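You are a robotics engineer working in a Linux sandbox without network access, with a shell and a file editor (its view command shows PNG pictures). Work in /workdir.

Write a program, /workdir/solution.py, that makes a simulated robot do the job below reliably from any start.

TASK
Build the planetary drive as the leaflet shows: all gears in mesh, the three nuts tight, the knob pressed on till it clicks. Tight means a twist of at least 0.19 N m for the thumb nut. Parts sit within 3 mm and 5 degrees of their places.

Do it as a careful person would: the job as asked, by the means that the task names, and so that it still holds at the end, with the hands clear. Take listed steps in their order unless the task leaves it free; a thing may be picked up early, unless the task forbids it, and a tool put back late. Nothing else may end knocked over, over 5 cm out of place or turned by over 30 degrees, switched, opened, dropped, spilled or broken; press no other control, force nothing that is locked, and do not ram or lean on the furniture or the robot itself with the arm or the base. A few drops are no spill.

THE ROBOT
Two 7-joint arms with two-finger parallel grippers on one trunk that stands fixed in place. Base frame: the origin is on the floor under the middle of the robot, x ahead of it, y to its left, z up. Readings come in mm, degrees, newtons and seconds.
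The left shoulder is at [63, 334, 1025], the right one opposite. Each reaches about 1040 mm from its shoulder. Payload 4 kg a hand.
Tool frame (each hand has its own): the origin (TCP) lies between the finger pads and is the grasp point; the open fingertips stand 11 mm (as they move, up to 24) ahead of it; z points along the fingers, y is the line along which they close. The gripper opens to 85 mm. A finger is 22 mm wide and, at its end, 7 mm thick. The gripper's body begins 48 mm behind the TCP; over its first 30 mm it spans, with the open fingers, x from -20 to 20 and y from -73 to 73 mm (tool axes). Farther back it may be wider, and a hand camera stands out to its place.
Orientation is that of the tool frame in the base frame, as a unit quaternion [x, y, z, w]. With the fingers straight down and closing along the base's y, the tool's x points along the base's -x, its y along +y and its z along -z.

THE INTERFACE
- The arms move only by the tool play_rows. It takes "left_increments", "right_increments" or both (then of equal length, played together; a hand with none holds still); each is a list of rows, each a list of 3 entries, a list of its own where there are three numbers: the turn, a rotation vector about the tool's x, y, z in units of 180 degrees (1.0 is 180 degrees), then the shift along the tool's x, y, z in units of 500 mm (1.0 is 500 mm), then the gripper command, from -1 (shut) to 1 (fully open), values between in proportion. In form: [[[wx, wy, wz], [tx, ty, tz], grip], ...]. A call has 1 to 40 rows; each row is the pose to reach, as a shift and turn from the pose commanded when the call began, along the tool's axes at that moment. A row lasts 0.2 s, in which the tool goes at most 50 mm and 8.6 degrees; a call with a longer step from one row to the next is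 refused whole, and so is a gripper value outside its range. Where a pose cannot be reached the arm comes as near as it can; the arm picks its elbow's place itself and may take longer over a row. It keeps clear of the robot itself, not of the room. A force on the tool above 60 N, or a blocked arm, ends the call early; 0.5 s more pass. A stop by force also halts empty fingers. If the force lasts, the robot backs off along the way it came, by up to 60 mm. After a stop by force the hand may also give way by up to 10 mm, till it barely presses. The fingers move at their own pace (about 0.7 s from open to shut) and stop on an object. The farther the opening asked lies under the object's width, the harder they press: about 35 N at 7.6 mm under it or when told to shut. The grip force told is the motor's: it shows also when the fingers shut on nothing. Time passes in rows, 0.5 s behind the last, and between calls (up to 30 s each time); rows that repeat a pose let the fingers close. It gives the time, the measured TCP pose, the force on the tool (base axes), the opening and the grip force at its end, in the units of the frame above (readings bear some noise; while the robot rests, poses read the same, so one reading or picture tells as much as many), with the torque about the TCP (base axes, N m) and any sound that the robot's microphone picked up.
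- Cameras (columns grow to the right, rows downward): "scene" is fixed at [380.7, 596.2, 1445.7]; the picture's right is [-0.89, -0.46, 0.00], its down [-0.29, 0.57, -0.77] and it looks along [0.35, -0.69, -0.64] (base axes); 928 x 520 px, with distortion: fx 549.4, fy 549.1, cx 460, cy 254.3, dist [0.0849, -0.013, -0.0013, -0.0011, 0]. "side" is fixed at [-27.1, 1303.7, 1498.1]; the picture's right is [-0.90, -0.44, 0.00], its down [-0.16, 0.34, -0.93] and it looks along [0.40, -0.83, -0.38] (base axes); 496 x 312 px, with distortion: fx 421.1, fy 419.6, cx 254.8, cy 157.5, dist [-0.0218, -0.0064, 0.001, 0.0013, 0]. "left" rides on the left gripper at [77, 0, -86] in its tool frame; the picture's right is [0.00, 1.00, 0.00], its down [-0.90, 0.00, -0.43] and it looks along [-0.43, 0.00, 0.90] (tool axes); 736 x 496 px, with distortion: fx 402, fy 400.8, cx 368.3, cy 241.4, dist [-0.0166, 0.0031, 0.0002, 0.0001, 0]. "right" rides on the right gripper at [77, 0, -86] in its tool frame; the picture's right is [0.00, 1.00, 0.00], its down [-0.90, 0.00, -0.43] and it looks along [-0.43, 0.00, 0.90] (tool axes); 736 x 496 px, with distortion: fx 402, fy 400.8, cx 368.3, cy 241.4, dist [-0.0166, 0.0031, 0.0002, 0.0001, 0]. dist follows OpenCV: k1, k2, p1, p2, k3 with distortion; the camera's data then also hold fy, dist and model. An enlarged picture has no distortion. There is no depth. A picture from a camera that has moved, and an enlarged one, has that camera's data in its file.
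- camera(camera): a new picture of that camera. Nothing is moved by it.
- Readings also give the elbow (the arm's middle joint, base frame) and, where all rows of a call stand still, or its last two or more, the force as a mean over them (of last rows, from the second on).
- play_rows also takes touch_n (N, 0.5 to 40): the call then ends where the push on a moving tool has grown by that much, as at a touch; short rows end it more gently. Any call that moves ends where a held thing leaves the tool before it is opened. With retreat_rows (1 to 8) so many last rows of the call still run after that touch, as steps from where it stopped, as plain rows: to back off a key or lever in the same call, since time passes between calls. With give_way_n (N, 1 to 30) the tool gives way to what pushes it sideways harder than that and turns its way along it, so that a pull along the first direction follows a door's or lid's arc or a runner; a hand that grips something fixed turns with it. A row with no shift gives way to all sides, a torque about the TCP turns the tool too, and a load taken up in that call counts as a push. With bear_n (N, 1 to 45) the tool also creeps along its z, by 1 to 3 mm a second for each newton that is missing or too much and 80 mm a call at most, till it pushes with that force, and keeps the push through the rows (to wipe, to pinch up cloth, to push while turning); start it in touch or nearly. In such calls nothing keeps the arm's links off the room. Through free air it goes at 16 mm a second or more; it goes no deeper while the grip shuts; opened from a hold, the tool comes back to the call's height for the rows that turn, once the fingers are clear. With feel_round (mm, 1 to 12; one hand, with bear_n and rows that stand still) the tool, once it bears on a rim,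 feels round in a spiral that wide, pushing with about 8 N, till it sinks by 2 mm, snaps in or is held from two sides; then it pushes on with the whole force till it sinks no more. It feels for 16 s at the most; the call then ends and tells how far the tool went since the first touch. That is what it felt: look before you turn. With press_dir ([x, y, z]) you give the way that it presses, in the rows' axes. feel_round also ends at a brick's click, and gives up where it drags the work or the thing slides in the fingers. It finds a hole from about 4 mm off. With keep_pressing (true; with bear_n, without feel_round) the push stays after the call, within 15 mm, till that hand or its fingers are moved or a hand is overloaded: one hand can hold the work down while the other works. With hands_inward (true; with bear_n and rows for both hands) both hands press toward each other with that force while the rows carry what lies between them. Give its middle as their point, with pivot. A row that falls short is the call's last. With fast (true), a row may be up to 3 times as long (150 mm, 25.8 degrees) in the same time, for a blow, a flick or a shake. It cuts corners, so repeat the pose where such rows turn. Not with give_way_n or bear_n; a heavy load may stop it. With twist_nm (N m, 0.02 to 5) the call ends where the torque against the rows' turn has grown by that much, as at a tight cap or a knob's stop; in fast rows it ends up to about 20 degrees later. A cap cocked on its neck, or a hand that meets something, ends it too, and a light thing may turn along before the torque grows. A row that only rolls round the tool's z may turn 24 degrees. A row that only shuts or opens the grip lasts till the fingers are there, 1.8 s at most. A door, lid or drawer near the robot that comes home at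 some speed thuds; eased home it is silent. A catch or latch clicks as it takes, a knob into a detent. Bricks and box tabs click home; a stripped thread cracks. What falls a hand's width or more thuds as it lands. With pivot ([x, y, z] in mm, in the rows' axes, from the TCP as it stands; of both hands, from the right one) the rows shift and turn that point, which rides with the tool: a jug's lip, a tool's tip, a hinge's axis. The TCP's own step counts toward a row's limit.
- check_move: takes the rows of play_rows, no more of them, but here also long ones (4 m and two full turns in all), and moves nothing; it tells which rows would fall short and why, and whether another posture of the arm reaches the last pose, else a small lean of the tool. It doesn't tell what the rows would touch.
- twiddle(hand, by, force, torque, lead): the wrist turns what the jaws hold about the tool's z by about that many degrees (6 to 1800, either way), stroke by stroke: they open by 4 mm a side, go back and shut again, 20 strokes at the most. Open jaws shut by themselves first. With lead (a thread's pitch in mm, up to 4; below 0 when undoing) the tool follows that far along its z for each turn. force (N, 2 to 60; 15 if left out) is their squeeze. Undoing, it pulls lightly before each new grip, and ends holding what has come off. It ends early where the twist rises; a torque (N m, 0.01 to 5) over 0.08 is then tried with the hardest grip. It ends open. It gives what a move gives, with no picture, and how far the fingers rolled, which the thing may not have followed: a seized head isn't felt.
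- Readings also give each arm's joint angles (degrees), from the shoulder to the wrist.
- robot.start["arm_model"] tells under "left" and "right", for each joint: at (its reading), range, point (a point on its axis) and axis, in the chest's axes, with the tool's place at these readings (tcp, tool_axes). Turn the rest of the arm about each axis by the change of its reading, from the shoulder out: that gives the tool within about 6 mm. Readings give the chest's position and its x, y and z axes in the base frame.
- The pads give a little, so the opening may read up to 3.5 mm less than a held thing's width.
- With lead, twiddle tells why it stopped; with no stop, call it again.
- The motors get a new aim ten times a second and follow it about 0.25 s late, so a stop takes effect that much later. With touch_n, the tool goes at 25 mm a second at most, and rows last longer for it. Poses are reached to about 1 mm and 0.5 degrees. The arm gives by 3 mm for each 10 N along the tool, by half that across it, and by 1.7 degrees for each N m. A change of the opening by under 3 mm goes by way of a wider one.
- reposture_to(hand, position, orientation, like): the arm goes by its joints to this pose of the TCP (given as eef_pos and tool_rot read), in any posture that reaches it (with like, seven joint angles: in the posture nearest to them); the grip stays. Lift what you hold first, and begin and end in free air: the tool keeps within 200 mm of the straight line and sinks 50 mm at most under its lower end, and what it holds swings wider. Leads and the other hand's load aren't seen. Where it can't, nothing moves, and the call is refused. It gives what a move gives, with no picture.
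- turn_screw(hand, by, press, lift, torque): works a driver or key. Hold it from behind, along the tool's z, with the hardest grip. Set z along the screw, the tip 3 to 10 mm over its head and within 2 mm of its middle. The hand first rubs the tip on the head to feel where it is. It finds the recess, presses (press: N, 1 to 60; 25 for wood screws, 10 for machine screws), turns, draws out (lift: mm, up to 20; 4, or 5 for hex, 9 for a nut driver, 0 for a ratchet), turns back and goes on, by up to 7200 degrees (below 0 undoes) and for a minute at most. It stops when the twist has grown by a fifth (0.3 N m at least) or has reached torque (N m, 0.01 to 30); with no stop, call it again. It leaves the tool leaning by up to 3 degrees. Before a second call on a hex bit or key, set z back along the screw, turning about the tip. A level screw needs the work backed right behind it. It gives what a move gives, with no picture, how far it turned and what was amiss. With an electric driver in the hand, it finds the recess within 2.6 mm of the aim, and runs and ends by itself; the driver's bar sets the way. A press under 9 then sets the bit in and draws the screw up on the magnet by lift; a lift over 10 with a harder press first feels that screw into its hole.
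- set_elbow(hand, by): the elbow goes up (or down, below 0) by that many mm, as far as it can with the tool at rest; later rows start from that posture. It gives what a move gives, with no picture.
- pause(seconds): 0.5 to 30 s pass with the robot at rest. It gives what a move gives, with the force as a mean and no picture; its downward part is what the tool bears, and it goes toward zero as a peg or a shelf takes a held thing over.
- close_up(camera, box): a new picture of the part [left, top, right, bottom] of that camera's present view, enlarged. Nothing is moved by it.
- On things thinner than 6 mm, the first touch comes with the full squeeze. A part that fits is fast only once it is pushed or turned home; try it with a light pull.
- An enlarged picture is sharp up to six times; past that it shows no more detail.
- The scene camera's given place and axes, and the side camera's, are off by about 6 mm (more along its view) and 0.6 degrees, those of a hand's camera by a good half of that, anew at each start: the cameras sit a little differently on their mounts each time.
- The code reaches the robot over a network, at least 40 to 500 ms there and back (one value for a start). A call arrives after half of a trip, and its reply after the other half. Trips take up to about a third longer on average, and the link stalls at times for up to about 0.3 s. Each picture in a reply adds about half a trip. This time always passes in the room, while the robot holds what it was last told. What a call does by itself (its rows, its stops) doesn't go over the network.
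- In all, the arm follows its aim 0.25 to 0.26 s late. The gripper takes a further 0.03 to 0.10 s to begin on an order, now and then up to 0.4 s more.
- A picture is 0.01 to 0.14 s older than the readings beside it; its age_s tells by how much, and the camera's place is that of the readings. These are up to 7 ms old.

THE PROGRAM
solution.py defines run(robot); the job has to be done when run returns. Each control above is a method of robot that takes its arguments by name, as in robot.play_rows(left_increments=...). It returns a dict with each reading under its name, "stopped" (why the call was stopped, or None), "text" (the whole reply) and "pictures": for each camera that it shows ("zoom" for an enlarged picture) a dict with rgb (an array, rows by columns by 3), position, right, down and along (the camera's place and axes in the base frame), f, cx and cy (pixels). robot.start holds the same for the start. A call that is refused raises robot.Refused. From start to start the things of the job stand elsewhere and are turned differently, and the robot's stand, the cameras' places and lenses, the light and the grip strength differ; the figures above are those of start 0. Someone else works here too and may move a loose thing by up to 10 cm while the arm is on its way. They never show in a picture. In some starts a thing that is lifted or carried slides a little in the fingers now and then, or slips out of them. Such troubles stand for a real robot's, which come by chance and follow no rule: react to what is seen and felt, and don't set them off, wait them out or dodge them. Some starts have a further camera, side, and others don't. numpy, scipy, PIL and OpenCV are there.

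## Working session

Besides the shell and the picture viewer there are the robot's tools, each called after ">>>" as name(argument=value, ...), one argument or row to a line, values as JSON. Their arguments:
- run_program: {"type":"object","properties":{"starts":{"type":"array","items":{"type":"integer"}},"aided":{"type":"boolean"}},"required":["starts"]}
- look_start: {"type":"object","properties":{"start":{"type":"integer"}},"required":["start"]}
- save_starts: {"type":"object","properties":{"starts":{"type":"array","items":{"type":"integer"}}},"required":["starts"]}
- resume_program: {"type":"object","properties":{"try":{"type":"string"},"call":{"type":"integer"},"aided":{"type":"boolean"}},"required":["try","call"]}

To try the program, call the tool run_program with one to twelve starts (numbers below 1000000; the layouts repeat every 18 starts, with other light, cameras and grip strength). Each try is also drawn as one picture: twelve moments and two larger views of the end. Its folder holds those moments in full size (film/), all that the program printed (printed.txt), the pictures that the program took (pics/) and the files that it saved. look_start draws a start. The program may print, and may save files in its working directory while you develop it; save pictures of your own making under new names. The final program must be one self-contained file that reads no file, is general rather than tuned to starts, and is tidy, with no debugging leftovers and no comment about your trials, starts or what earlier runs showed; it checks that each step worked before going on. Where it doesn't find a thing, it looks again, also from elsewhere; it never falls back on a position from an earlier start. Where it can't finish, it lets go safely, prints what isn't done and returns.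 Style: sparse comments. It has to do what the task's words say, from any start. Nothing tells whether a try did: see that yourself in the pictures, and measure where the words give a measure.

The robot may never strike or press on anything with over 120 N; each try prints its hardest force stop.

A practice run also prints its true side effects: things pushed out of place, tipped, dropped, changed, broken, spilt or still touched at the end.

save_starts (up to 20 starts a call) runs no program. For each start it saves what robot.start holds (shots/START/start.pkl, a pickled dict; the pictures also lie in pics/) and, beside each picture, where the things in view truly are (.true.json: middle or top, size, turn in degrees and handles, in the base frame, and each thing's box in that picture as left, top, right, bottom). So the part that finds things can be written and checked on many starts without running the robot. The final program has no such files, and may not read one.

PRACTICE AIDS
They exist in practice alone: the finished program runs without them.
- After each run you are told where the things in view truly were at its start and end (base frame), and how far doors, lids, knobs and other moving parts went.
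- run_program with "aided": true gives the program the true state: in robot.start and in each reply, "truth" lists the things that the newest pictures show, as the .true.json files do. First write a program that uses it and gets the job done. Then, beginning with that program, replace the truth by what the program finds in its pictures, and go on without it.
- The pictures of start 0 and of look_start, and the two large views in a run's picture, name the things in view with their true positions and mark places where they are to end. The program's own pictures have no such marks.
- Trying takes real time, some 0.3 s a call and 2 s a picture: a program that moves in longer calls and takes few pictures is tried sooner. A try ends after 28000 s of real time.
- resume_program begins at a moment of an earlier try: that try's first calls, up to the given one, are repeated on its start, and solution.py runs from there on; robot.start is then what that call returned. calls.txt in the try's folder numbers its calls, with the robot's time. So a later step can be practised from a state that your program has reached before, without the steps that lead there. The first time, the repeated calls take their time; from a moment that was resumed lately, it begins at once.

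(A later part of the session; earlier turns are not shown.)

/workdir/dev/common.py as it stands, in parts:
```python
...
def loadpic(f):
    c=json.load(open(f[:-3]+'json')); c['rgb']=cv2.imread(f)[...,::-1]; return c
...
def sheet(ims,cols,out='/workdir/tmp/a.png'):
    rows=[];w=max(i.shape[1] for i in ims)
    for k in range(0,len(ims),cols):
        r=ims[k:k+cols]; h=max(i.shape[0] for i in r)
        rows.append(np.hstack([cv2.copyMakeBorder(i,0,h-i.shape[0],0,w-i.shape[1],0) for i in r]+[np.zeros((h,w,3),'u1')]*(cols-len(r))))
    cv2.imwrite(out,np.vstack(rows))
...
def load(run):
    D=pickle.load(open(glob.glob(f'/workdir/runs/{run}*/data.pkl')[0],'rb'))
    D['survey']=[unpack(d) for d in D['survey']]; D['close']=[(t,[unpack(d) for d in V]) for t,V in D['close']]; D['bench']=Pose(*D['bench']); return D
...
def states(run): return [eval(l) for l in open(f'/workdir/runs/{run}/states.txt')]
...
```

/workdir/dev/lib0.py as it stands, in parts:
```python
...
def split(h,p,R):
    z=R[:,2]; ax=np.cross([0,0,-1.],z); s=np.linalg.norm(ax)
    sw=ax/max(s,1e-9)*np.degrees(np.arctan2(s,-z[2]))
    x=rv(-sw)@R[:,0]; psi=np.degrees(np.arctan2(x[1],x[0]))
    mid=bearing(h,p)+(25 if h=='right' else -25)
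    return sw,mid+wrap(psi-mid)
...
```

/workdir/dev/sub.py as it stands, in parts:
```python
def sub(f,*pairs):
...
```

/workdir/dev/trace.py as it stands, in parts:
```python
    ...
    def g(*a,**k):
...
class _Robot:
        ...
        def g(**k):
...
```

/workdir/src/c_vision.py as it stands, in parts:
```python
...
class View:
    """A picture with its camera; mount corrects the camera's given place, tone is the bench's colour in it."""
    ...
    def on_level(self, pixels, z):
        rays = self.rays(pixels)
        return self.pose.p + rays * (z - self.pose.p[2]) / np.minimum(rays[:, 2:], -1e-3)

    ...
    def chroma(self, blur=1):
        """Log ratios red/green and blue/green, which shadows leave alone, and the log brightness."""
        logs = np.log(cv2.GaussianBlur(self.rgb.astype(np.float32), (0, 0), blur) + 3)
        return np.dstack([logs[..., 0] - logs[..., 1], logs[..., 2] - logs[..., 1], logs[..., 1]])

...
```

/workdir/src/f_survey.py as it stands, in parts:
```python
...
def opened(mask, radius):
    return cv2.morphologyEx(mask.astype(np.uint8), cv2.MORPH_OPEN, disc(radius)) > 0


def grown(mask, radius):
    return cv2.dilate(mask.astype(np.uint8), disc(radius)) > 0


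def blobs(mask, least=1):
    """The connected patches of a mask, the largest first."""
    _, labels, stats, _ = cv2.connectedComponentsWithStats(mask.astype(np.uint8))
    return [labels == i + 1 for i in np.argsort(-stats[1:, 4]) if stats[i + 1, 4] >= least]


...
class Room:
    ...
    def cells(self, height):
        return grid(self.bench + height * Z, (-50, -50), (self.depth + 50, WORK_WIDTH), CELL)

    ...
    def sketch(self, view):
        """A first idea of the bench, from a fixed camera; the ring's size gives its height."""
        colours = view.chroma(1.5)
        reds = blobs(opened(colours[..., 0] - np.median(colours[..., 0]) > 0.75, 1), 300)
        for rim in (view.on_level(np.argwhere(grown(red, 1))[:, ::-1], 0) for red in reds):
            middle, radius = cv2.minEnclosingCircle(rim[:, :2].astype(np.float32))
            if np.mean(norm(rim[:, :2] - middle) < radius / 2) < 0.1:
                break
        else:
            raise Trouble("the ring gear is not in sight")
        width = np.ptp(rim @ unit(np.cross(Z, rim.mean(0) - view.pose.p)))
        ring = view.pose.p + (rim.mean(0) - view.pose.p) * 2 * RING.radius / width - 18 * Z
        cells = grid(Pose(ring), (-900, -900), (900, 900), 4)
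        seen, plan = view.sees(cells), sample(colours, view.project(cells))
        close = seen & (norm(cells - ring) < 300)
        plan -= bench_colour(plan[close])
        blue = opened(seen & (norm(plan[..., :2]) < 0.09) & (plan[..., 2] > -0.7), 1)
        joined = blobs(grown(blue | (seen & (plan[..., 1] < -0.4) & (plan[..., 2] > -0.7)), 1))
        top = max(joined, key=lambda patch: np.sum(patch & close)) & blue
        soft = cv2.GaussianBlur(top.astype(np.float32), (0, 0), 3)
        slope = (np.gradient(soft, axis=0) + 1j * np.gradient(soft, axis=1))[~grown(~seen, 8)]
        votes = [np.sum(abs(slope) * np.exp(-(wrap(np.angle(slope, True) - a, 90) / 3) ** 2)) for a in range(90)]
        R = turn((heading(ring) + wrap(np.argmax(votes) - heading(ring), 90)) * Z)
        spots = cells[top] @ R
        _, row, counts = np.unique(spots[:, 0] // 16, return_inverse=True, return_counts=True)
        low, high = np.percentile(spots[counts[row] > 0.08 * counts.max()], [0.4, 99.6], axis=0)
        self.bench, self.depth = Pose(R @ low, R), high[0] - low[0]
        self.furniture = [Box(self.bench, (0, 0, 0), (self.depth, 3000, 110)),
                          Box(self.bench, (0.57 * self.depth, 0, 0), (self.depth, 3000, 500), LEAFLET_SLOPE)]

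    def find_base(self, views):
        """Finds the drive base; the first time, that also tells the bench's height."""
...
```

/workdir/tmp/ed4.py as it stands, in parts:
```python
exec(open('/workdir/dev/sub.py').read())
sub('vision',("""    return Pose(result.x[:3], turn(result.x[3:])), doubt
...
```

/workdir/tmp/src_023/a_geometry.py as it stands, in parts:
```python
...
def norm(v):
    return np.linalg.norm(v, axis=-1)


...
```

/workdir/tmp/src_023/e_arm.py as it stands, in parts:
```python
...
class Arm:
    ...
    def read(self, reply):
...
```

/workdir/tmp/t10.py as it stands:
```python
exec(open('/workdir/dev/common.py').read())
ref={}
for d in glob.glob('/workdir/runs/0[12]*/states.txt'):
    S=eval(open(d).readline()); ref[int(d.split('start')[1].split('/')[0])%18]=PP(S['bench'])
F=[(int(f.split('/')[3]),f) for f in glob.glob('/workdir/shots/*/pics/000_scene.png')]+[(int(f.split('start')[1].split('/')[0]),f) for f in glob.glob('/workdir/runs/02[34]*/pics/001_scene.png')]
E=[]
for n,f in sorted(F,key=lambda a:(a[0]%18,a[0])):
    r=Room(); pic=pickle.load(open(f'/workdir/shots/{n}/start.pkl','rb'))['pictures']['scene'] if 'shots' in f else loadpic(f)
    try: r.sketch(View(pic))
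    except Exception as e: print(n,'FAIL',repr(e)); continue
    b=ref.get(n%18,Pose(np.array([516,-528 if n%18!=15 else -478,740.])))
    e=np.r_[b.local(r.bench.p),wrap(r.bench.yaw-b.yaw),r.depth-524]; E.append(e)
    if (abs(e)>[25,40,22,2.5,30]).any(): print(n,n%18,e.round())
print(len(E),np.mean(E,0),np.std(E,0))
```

```bash
cd /workdir && cat dev/trace.py dev/common.py dev/sum.sh dev/fake.py dev/sub.py dev/mkstate.py
```

```text
# ==== dev trace
import time as _time, functools as _ft, pickle as _pk, traceback as _tb
np.set_printoptions(precision=2,suppress=True,linewidth=200)
_T=dict(t=0,n=0,pic=0,job=None,log=None,last=None)
def _log(*a):
    if _T['log'] is None: _T['log']=open('trace.txt','w',buffering=1)
    print(f"{_T['t']:.0f} c{_T['n']}",*[round(float(x),2) if isinstance(x,(float,np.floating)) else x for x in a],file=_T['log'])
def _wrap(owner,name,after=None,before=None):
    f=owner[name] if isinstance(owner,dict) else getattr(owner,name)
    def g(*a,**k):
        b=before(*a,**k) if before else None
        try: r=f(*a,**k)
        except Trouble as e:
            if not getattr(e,'logged',0): _log('!!',name,str(e)[:200]); e.logged=1
            raise
        try: after and after(r,b,*a,**k)
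        except Exception as e: _log('logerr',name,repr(e))
        return r
    if isinstance(owner,dict): owner[name]=g
    else: setattr(owner,name,g)
class _Robot:
    def __init__(s,r): s.r=r; s.start=r.start; s.Refused=r.Refused
    def __getattr__(s,n):
        def g(**k):
            _T['n']+=1
            try: o=getattr(s.r,n)(**k)
            except s.r.Refused as e: _log('REFUSED',n,str(e)[:150]); raise
            _T['t']=o.get('t',_T['t'])
            side='left' if 'left_increments' in k else 'right'
            opts={a:b for a,b in k.items() if a in('touch_n','bear_n','twist_nm')}
            if o.get('heard') or (o.get('stopped') and not opts) or 'out of reach' in o['text']: _log('  *',n,o.get('heard'),str(o.get('stopped'))[:110],'OOR'*('out of reach' in o['text']))
            if opts: _log('    ',opts,'STOP' if o['stopped'] else '',np.array(o[side+'_eef_pos']),np.array(o[side+'_wrist_force']),o[side+'_gripper_width'],*([o[side+'_moment'],o[side+'_finger_force'],round(Pose(0*Z,Rotation.from_quat(o[side+'_tool_rot']).as_matrix()@turn(180*X)).yaw)] if 'twist_nm' in k else []))
            return o
        return g
def _last(r,b,*a,**k): _T['last']=r[1]; _T.setdefault('sc',[]).append(round(float(r[1]),2))
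_wrap(globals(),'fit',_last)
_wrap(globals(),'locate',lambda r,b,s,g,V:_log('  locate',s.name,len(V),r[0].p,'tilt',round(r[0].tilt),r[1]))
_wrap(Arm,'calibrate',lambda r,b,a,p:_log('calib',a.side,len(r),a.mount.p,a.tone))
_wrap(Room,'spot_parts',lambda r,b,m,*a:_log('spot',[(p.shape.name[-4:],*p.pose.p[:2].round().astype(int).tolist(),round(float(p.doubt),1)) for p in m.parts if p not in b]),lambda m,*a:list(m.parts))
_wrap(Room,'spot_on_base',lambda r,b,m,*a:_log('spot base',[(p.shape.name[-4:],*p.pose.p[:2].round().astype(int).tolist(),round(float(p.doubt),1)) for p in m.parts if p not in b]),lambda m,*a:list(m.parts))
def _b(j,*a): _T['sc']=[]; return j.room.base.pose
_wrap(Job,'inspect',lambda r,b,j,*a:_log('  inspect',j.hand.side,j.room.base.pose.p-b.p,wrap(j.room.base.pose.yaw-b.yaw),_T['sc'][0],_T['sc'][-1]),_b)
_wrap(Job,'base_stayed',lambda r,b,j:_log('  stayed',r,_T['last']))
_wrap(Hand,'reach_for',lambda g,b,a,p,*x:_log('  reach',a.side,p.shape.name,'lean',round(np.degrees(np.arctan2(g.tool.R[2,0],-g.tool.R[2,2]))),'world',round(180-a.tcp.tilt),'cost',g.cost,'glance',_T['last'],x[1:]))
def _g(a): _T['sc']=[]; return a.hold
_wrap(Hand,'gauge_load',lambda r,b,a:_log('  load',a.hold.at(a.load.shape.height/2)-b.at(a.load.shape.height/2),rotvec(a.hold.R@b.R.T),_T['sc'][:2],max(_T['sc'][-27:]),a.width),_g)
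_wrap(Job,'offer',lambda g,b,j,s:_log('  offer',g.p))
for _n in('slide_on','start_nut','press_knob'): _wrap(Job,_n,lambda r,b,j,s,g:_log('  inserted',r,j.hand.tcp.p-g.p))
_wrap(Job,'confirm',lambda r,b,j,s,p:_log('  seated',j.seat(s).local(p.pose.p),wrap(p.pose.yaw-j.seat(s).yaw,s.shape.period or 1e-6),_T['last']))
_wrap(Job,'tighten',lambda r,b,j,s:_log('  tight',j.seat(s).local(j.seated[s].pose.p)))
_wrap(Job,'set_down',lambda r,b,j,standing:_log('  set down',standing))
for _n in('recover','survey','rearrange','make_room'): _wrap(Job,_n,None,lambda *a,_n=_n:_log(_n))
def _state(j):
    f=lambda P:[P.p.round(3).tolist(),rotvec(P.R).round(3).tolist()]; m=j.room
    box=lambda B:[(f(b.pose),np.array(b.low,float).tolist(),np.array(b.high,float).tolist(),b.slope) for b in B]
    return dict(call=_T['n'],bench=f(m.bench),depth=float(m.depth),furn=box(m.furniture),boards=box(m.boards),parts=[(p.shape.name,f(p.pose),float(p.doubt),p.mounted) for p in m.parts],
      arms=[(f(a.mount),np.mean(a.offsets,0).tolist(),None if a.tone is None else a.tone.tolist(),a.parked,float(a.opening)) for a in j.arms],hands=[j.arms.index(a) for a in j.hands],hand=j.hand and j.arms.index(j.hand),
      seated=[(STEPS.index(s),m.parts.index(p)) for s,p in j.seated.items()],done=len(j.done),model=j.robot.start['arm_model'])
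def _step(j,s):
    _log('STEP',STEPS.index(s),s.shape.name)
    with open('states.txt','a') as o: o.write(repr(_state(j))+'\n')
_wrap(Job,'carry_out',None,_step)
if 'STATE' in globals():
    def _prepare(j):
        g=lambda a:Pose(np.array(a[0]),turn(a[1])); m=j.room; S=STATE; shapes={s.name:s for s in(BASE,*KIT)}
        box=lambda B:[Box(g(a),np.array(l),np.array(h),s) for a,l,h,s in B]
        m.bench,m.depth,m.furniture,m.boards=g(S['bench']),S['depth'],box(S['furn']),box(S['boards']); m.parts=[Part(shapes[n],g(a),d,k) for n,a,d,k in S['parts']]; m.base=m.parts[0]
        for a,(mo,o,t,pk,op) in zip(j.arms,S['arms']): a.mount=g(mo); a.offsets=[np.array(o)]*30; a.tone=t and np.array(t); a.parked=pk; a.opening=op
        j.hands=[j.arms[i] for i in S['hands']]; j.hand=None if S['hand'] is None else j.arms[S['hand']]
        j.seated={STEPS[s]:m.parts[p] for s,p in S['seated']}; j.done=STEPS[:S['done']]
    Job.prepare=_prepare
    _co=Job.carry_out
    Job.carry_out=lambda j,s:None if s in j.done or STEPS.index(s)>STATE.get('last',99) else _co(j,s)
_run=run
def run(robot):
    r=_Robot(robot)
    if 'STATE' in globals():
        _T['n']=STATE['call']
        st=dict(r.pause(seconds=.5)); st['arm_model']=STATE['model']; st['pictures']={h:r.camera(camera=h)['pictures'][h] for h in('left','right')}; r.start=st
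    try: _run(r)
    except Exception: _log(_tb.format_exc()); raise
    _log('END')
ATTEMPTS=5
def _pm(a,*poses,**pace):
    tr=a.follow(a.q,through([a.tcp,*poses],shift=15,spin=5)); return tr and (tr[-1],len(through([a.tcp,*poses],**pace)))
def _am(r,b,a,*p,**k):
    if b:
        e=a.chain(a.q)[1][3]-a.chain(b[0])[1][3]
        if norm(e)>12: _log('   elbow',a.side,b[1],e.round(),a.q.round(),b[0].round())
_wrap(Arm,'move',_am,_pm)
_wrap(Hand,'twist',lambda r,b,a,x:_T.setdefault('tw',[]).append(round(float(r),2)))
_wrap(Hand,'stroke',lambda r,b,a,n,s,sw,tw,exact=False:_log('  stroke',r,sw,tw,_T.pop('tw',''),n.pose.p[2]-s.p[2]))
def _late(j,*a):
    if _T['t']>2900: raise Trouble('dev time limit')
_wrap(Job,'recover',None,_late)
_wrap(globals(),'refine_mount',lambda r,b,m,*a:_log('refined',r.p-m.p,rotvec(r.R@m.R.T)))
_wrap(Hand,'way_inland',lambda r,b,a,h:_log('  inland',round(a.room.bench.local(a.load.middle)[0]),(r[0].p-a.aim.p).round(),(r[-1].p-a.aim.p).round()))
import glob,json,pickle,os,sys,time
exec(''.join(open(f).read() for f in sorted(glob.glob('/workdir/src/*.py'))))
np.set_printoptions(precision=2,suppress=True,linewidth=190)
def loadpic(f):
    c=json.load(open(f[:-3]+'json')); c['rgb']=cv2.imread(f)[...,::-1]; return c
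def mnt(x): return Pose(np.array(x[:3],float),turn(x[3:]))
def draw(view,items,w=600,gamma=.6):
    im=(255*(view.rgb[...,::-1]/255)**gamma).astype('u1').copy()
    for shape,pose in items:
        P=pose.world(outline(shape,pose.local(view.pose.p))[0]); P=P[view.sees(P)]
        for u in view.project(P): cv2.circle(im,tuple(int(x*16) for x in u),20,(0,255,0),-1,cv2.LINE_AA,4)
    return cv2.resize(im,(w,int(w*im.shape[0]/im.shape[1])),interpolation=cv2.INTER_AREA)
def sheet(ims,cols,out='/workdir/tmp/a.png'):
    rows=[];w=max(i.shape[1] for i in ims)
    for k in range(0,len(ims),cols):
        r=ims[k:k+cols]; h=max(i.shape[0] for i in r)
        rows.append(np.hstack([cv2.copyMakeBorder(i,0,h-i.shape[0],0,w-i.shape[1],0) for i in r]+[np.zeros((h,w,3),'u1')]*(cols-len(r))))
    cv2.imwrite(out,np.vstack(rows))
def dims(shape,pose,views,reach=.4):
    f=[match_edges(shape,pose,v,reach) for v in views]
    P,N,W,S,L=(np.concatenate(c) for c in zip(*f)); P=pose.local(P); N=N@pose.R; out=[]
    for l in np.unique(L):
        k=L==l; p=P[k].copy()
        if l>=100: p-=STUDS[norm(p[:,None,:2]-STUDS[:,:2]).argmin(1)]
        J=np.c_[np.sum(unit(p*[1,1,0])*N[k],1),N[k][:,2]]; x=np.zeros(2)
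        if shape.teeth and len(shape.rims)+2*len(shape.walls)<=l:
            J[:,0]=np.sum(np.cross(Z,unit(p*[1,1,0]))*N[k],1)*np.sign(wrap(heading(p),shape.period))
        for s in (.5,.3,.15,.1,.1):
            w=S[k]/(1+((W[k]-J@x)/s)**2); x=np.linalg.solve(J.T*w@J+.05*np.eye(2),J.T*w@W[k])
        out.append(f'[{l}: r{norm(p[:,:2]).mean():.1f}{x[0]:+.2f} z{p[:,2].mean():.1f}{x[1]:+.2f} q{w.mean():.1f}]')
    return ' '.join(out)
def unpack(d):
    g=Pose(*d['given']); pic=dict(rgb=cv2.imdecode(d['rgb'],1),position=g.p,right=g.R[:,0],down=g.R[:,1],along=g.R[:,2],f=d['focal'][0],fy=d['focal'][1],cx=d['centre'][0]+.5,cy=d['centre'][1]+.5,dist=d['dist'])
    v=View(pic,g.inv()@Pose(*d['pose'])); v.foreground=[Fingers(g@LENS.inv(),d['width'])]; v.side=d['side']; return v
def load(run):
    D=pickle.load(open(glob.glob(f'/workdir/runs/{run}*/data.pkl')[0],'rb'))
    D['survey']=[unpack(d) for d in D['survey']]; D['close']=[(t,[unpack(d) for d in V]) for t,V in D['close']]; D['bench']=Pose(*D['bench']); return D
SHAPES={s.name:s for s in(BASE,BUSH,PLANET,SUN,RING,COVER,NUT,KNOB)}
RUNS=['005']+[f'012_start{s}' for s in (0,2,4,5,8,9,10,11)]
def toned(D):
    B=Pose(np.r_[D['bench'].p[:2],745],D['bench'].R); cells=grid(B,(0,0),(520,900),8)
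    for side in ('left','right'):
        V=[v for v in D['survey'] if v.side==side]
        if V:
            b=bench_colour(np.vstack([sample(v.chroma(),v.project(cells))[v.sees(cells)] for v in V[:6]]))
            for v in V+[v for t,W in D['close'] for v in W if v.side==side]: v.tone=b
    return D
def run_pics(run):
    d=glob.glob(f'/workdir/runs/{run}')[0]; calls=[int(l.split()[0]) for l in open(d+'/calls.txt') if 'close_up' in l]
    return dict(zip(calls,sorted(glob.glob(d+'/pics/*zoom*.png'),key=lambda f:int(os.path.basename(f).split('_')[0]))))
def view_of(f,mount=Pose(np.zeros(3)),tone=None,w=85):
    v=View(loadpic(f),mount,tone); v.foreground=[Fingers(v.given@LENS.inv(),w)]; return v
def states(run): return [eval(l) for l in open(f'/workdir/runs/{run}/states.txt')]
PP=lambda a:Pose(np.array(a[0]),turn(a[1]))
def room_of(S):
    m=Room(); box=lambda B:[Box(PP(a),np.array(l),np.array(h),s) for a,l,h,s in B]
    m.bench,m.depth,m.furniture,m.boards=PP(S['bench']),S['depth'],box(S['furn']),box(S['boards']); m.parts=[Part(SHAPES[n],PP(a),d,k) for n,a,d,k in S['parts']]; m.base=m.parts[0]; return m
def full_pics(run,side):
    return sorted(glob.glob(f'/workdir/runs/{run}/pics/*_{side}.png'),key=lambda f:int(os.path.basename(f).split('_')[0]))[1:]
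for d in /workdir/runs/$1*; do echo "== $d $(tail -1 $d/trace.txt)"; grep -E '!!|  \*|REFUSED|rearrange|set down|survey|Traceback|Error|inserted False|stayed False|pull_up False' $d/trace.txt | grep -v 'snap' | cut -c1-${2:-150} | head -${3:-14}; done
exec(open('/workdir/dev/common.py').read())
class Fake:
    class Refused(Exception): pass
    def __init__(s,n): s.start=pickle.load(open(f'/workdir/shots/{n%18}/start.pkl','rb'))
def job_from(run,idx):
    d=glob.glob(f'/workdir/runs/{run}')[0]; S=[eval(l) for l in open(d+'/states.txt')]; S=S[idx] if idx<0 else [s for s in S if s['call']==idx][0]
    r=Fake(int(d.split('start')[1])); r.start['arm_model']=S['model']; j=Job(r)
    g=lambda a:Pose(np.array(a[0]),turn(a[1])); m=j.room
    box=lambda B:[Box(g(a),np.array(l),np.array(h),s) for a,l,h,s in B]
    m.bench,m.depth,m.furniture,m.boards=g(S['bench']),S['depth'],box(S['furn']),box(S['boards']); m.parts=[Part(SHAPES[n],g(a),d,k) for n,a,d,k in S['parts']]; m.base=m.parts[0]
    j.hands=[j.arms[i] for i in S['hands']]; j.hand=None if S['hand'] is None else j.arms[S['hand']]
    j.seated={STEPS[s]:m.parts[p] for s,p in S['seated']}; j.done=STEPS[:S['done']]
    for a in j.arms: a.park()
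    return j
def _play(s,path,openings=None,**k):
    tr=s.follow(s.q,through([s.tcp]+list(path),shift=15,spin=5))
    if tr is None: s.reply=dict(stopped='fake unreachable'); return False
    s.q=tr[-1]; s.aim=s.tcp=path[-1]
    if openings: s.opening=s.width=openings[-1]
    return True
def _rep(s,q): s.q=q; s.aim=s.tcp=s.chain(q)[0]
Arm.play=_play; Arm.reposture=_rep
def sub(f,*pairs):
    import glob
    f=glob.glob('/workdir/src/*'+f+'.py')[0] if '/' not in f else f
    s=open(f).read()
    for a,b in pairs:
        assert s.count(a)==1,(f,a,s.count(a))
        s=s.replace(a,b)
    open(f,'w').write(s)
import sys,glob
run,call=sys.argv[1],int(sys.argv[2])
S=[eval(l) for l in open(glob.glob(f'/workdir/runs/{run}*/states.txt')[0])]
S=[s for s in S if s['call']==call][0]
if len(sys.argv)>3: S['last']=int(sys.argv[3])
open('/workdir/dev/state.py','w').write('STATE='+repr(S)+'\n')
```

```bash
cd /workdir && cat > tmp/t11.py <<'E'
exec(open('/workdir/dev/common.py').read())
ims=[]
for n in (112,110,117):
    im=cv2.imread(f'/workdir/shots/{n}/pics/000_scene.png'); ims.append(cv2.resize(im,(700,392)))
im=cv2.imread(glob.glob('/workdir/runs/024_start38/pics/001_scene.png')[0]); ims.append(cv2.resize(im,(700,392)))
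sheet(ims,2)
E
python3 tmp/t11.py; python3 tmp/t10.py
```

```text
18 0 [-36.  50.   6.   0.  28.]
38 2 [ -5. -18. -28.   0.   4.]
110 2 [-34.  -6. -50.   0.  28.]
4 4 [-26.  -8.   2.  -0.   8.]
112 4 [-10. 299. -10.  -0.  16.]
131 5 [  3.   9.  -3.   0. -32.]
117 9 [   9.   -1.   11.    0. -112.]
10 10 [-27.  -9.  -2.  -1.   3.]
46 10 [ 3. 41. 25.  0. -8.]
33 15 [-42.   6. -17.  -0.  40.]
82 [-7.   10.99  1.39 -0.02  0.57] [11.26 35.27 10.32  0.19 17.01]
```

View /workdir/tmp/a.png

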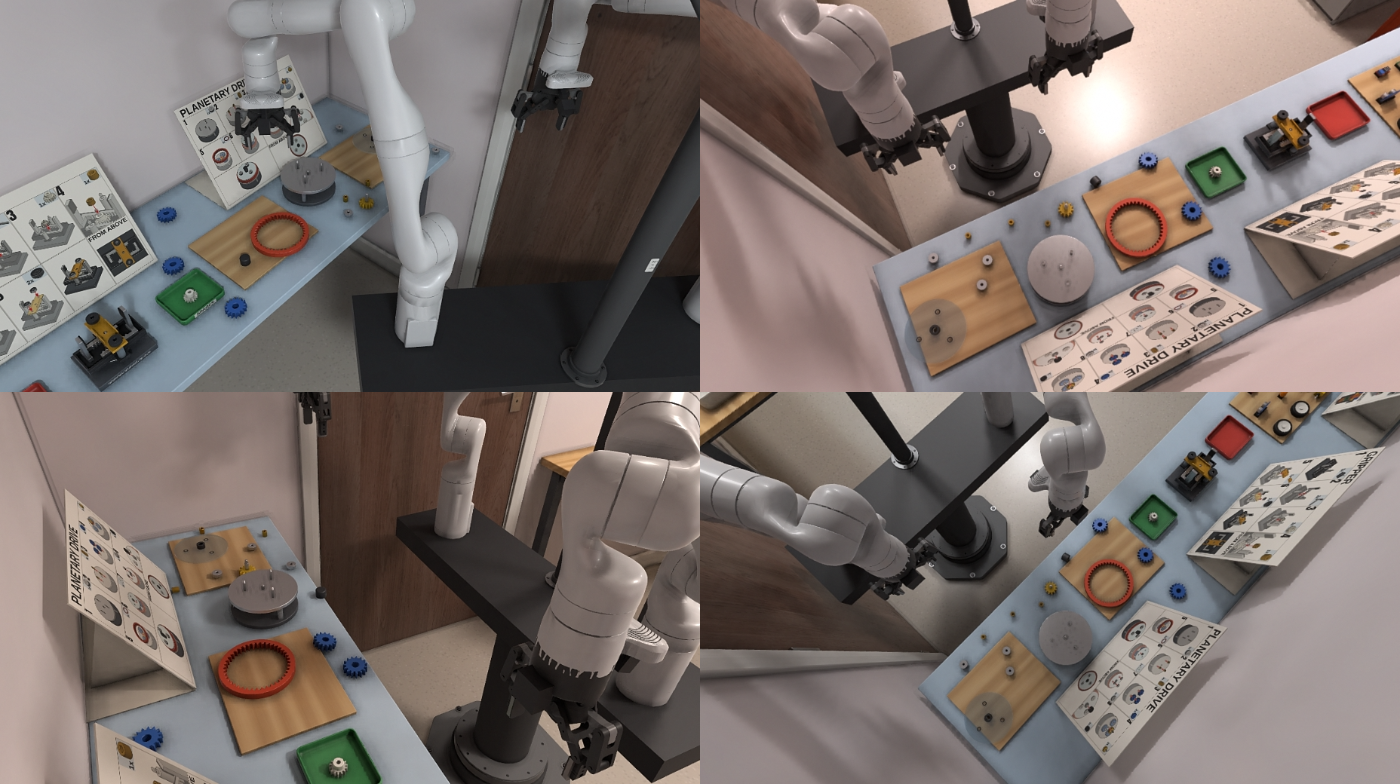

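```bash
cd /workdir && cat > tmp/t12.py <<'E'
exec(open('/workdir/dev/common.py').read())
F=[(int(f.split('/')[3]),f) for f in glob.glob('/workdir/shots/*/pics/000_scene.png')]+[(int(f.split('start')[1].split('/')[0]),f) for f in glob.glob('/workdir/runs/02[34]*/pics/001_scene.png')]
ims=[]
for n,f in F:
    if n not in (110,38,46,33,2,0): continue
    pic=pickle.load(open(f'/workdir/shots/{n}/start.pkl','rb'))['pictures']['scene'] if 'shots' in f else loadpic(f)
    view=View(pic); colours=view.chroma(1.5); c=colours[...,0]-np.median(colours[...,0])
    for red in blobs(opened(c>0.75,1),300):
        rim=view.on_level(np.argwhere(grown(red, 1))[:, ::-1], 0)
        middle, radius = cv2.minEnclosingCircle(rim[:, :2].astype(np.float32))
        if np.mean(norm(rim[:, :2] - middle) < radius / 2) < 0.1: break
    y,x=np.argwhere(red).mean(0).astype(int)
    im=view.rgb[...,::-1].copy(); g=grown(red,1)
    big=cv2.resize(im[y-60:y+60,x-60:x+60],None,fx=3,fy=3,interpolation=0); m=cv2.resize(g[y-60:y+60,x-60:x+60].astype('u1'),None,fx=3,fy=3,interpolation=0)
    cv2.drawContours(big,cv2.findContours(m,cv2.RETR_LIST,1)[0],-1,(0,255,0),1); ims.append(big)
    print(n,np.median(colours[...,0]).round(2),np.median(c[red]).round(2),view.focal,view.dist,view.size)
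sheet(ims,3)
E
python3 tmp/t12.py; python3 - <<'E'
import glob
for d in sorted(glob.glob('/workdir/runs/023*/states.txt')):
    S=eval(open(d).readline()); print(d.split('/')[-2],[round(x) for x in S['bench'][0]],round(S['bench'][1][2]),round(S['depth']),S['hands'])
E
```

```text
2 0.11 0.87 [649.5 649.1] [ 0.08 -0.01 -0.   -0.    0.  ] [928 520]
0 0.06 0.94 [549.4 549.1] [ 0.08 -0.01 -0.   -0.    0.  ] [928 520]
110 0.14 0.78 [591.  590.7] [ 0.08 -0.01 -0.   -0.    0.  ] [928 520]
46 0.03 0.94 [684.4 684. ] [ 0.08 -0.01 -0.   -0.    0.  ] [928 520]
33 0.1 0.94 [699.6 699.2] [ 0.08 -0.01 -0.   -0.    0.  ] [928 520]
38 0.06 0.8 [486.8 486.5] [ 0.08 -0.01 -0.   -0.    0.  ] [928 520]
023_start18 [518, -524, 740] 0 524 [0, 1]
023_start19 [519, -527, 741] 0 522 [0, 1]
023_start20 [518, -478, 741] 0 524 [0, 1]
023_start22 [705, 99, 741] 45 524 [0]
023_start23 [517, -529, 741] 0 524 [0, 1]
023_start24 [518, -478, 741] 0 526 [0, 1]
023_start25 [521, -478, 741] 0 524 [0, 1]
023_start26 [518, -528, 741] 0 526 [0, 1]
023_start27 [517, -627, 741] 0 524 [0, 1]
023_start28 [740, -7, 741] 45 524 [0]
023_start29 [520, -581, 741] 0 524 [0, 1]
023_start30 [518, -478, 741] 0 524 [0, 1]
```

View /workdir/tmp/a.png

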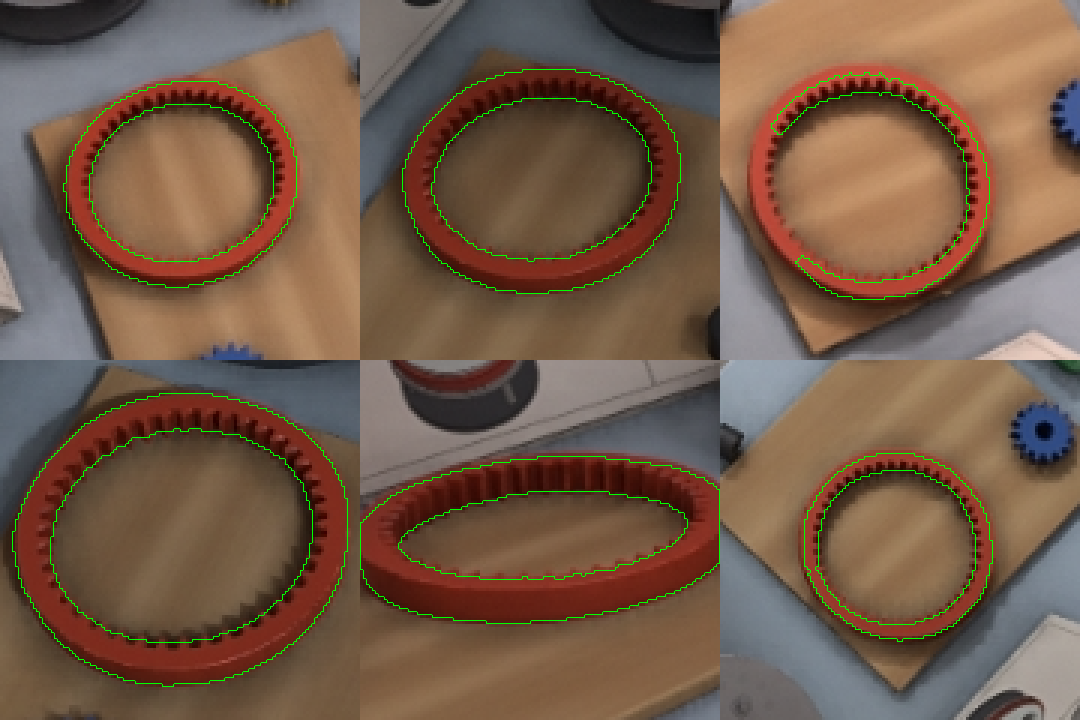

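```bash
cd /workdir && python3 - <<'E'
exec(open('/workdir/dev/sub.py').read())
sub('survey',("np.median(colours[..., 0]) > 0.75, 1), 300)","np.median(colours[..., 0]) > 0.58, 1), 300)"),
("np.argwhere(grown(red, 1))","np.argwhere(red)"),
("""        low, high = np.percentile(spots[counts[row] > 0.08 * counts.max()], [0.4, 99.6], axis=0)
""","""        low, high = np.percentile(spots[counts[row] > 0.08 * counts.max()], [0.4, 99.6], axis=0)
        for patch in joined:   # an arm may cut the bench's end off
            x, y, _ = (cells[patch] @ R).T
            if (patch & wood).sum() > 150 and (patch & blue).sum() > 100 and np.mean((x > low[0]) & (x < high[0])) > 0.8:
                low[1] = min(low[1], np.percentile(y[blue[patch]], 1))
"""),
("""        joined = blobs(grown(blue | (seen & (plan[..., 1] < -0.4) & (plan[..., 2] > -0.7)), 1))
""","""        wood = seen & (plan[..., 1] < -0.4) & (plan[..., 2] > -0.7)
        joined = blobs(grown(blue | wood, 1), 100)
"""))
E
python3 tmp/t10.py
```

```text
18 0 [-36.  54.   9.   0.  16.]
4 4 [-26.  -7.   3.  -0.   8.]
112 4 [ -9. 304.  -7.  -0.  13.]
131 5 [  4.  12.  -0.   0. -32.]
117 9 [  10.    1.   12.    0. -112.]
46 10 [ 3. 36. 26.  0. -8.]
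136 10 [-7. -3. 27. -1. -6.]
33 15 [-47.  19. -14.  -0.  36.]
82 [-7.03 14.1   4.67 -0.01 -1.64] [11.4  35.47  8.4   0.17 16.4 ]
```

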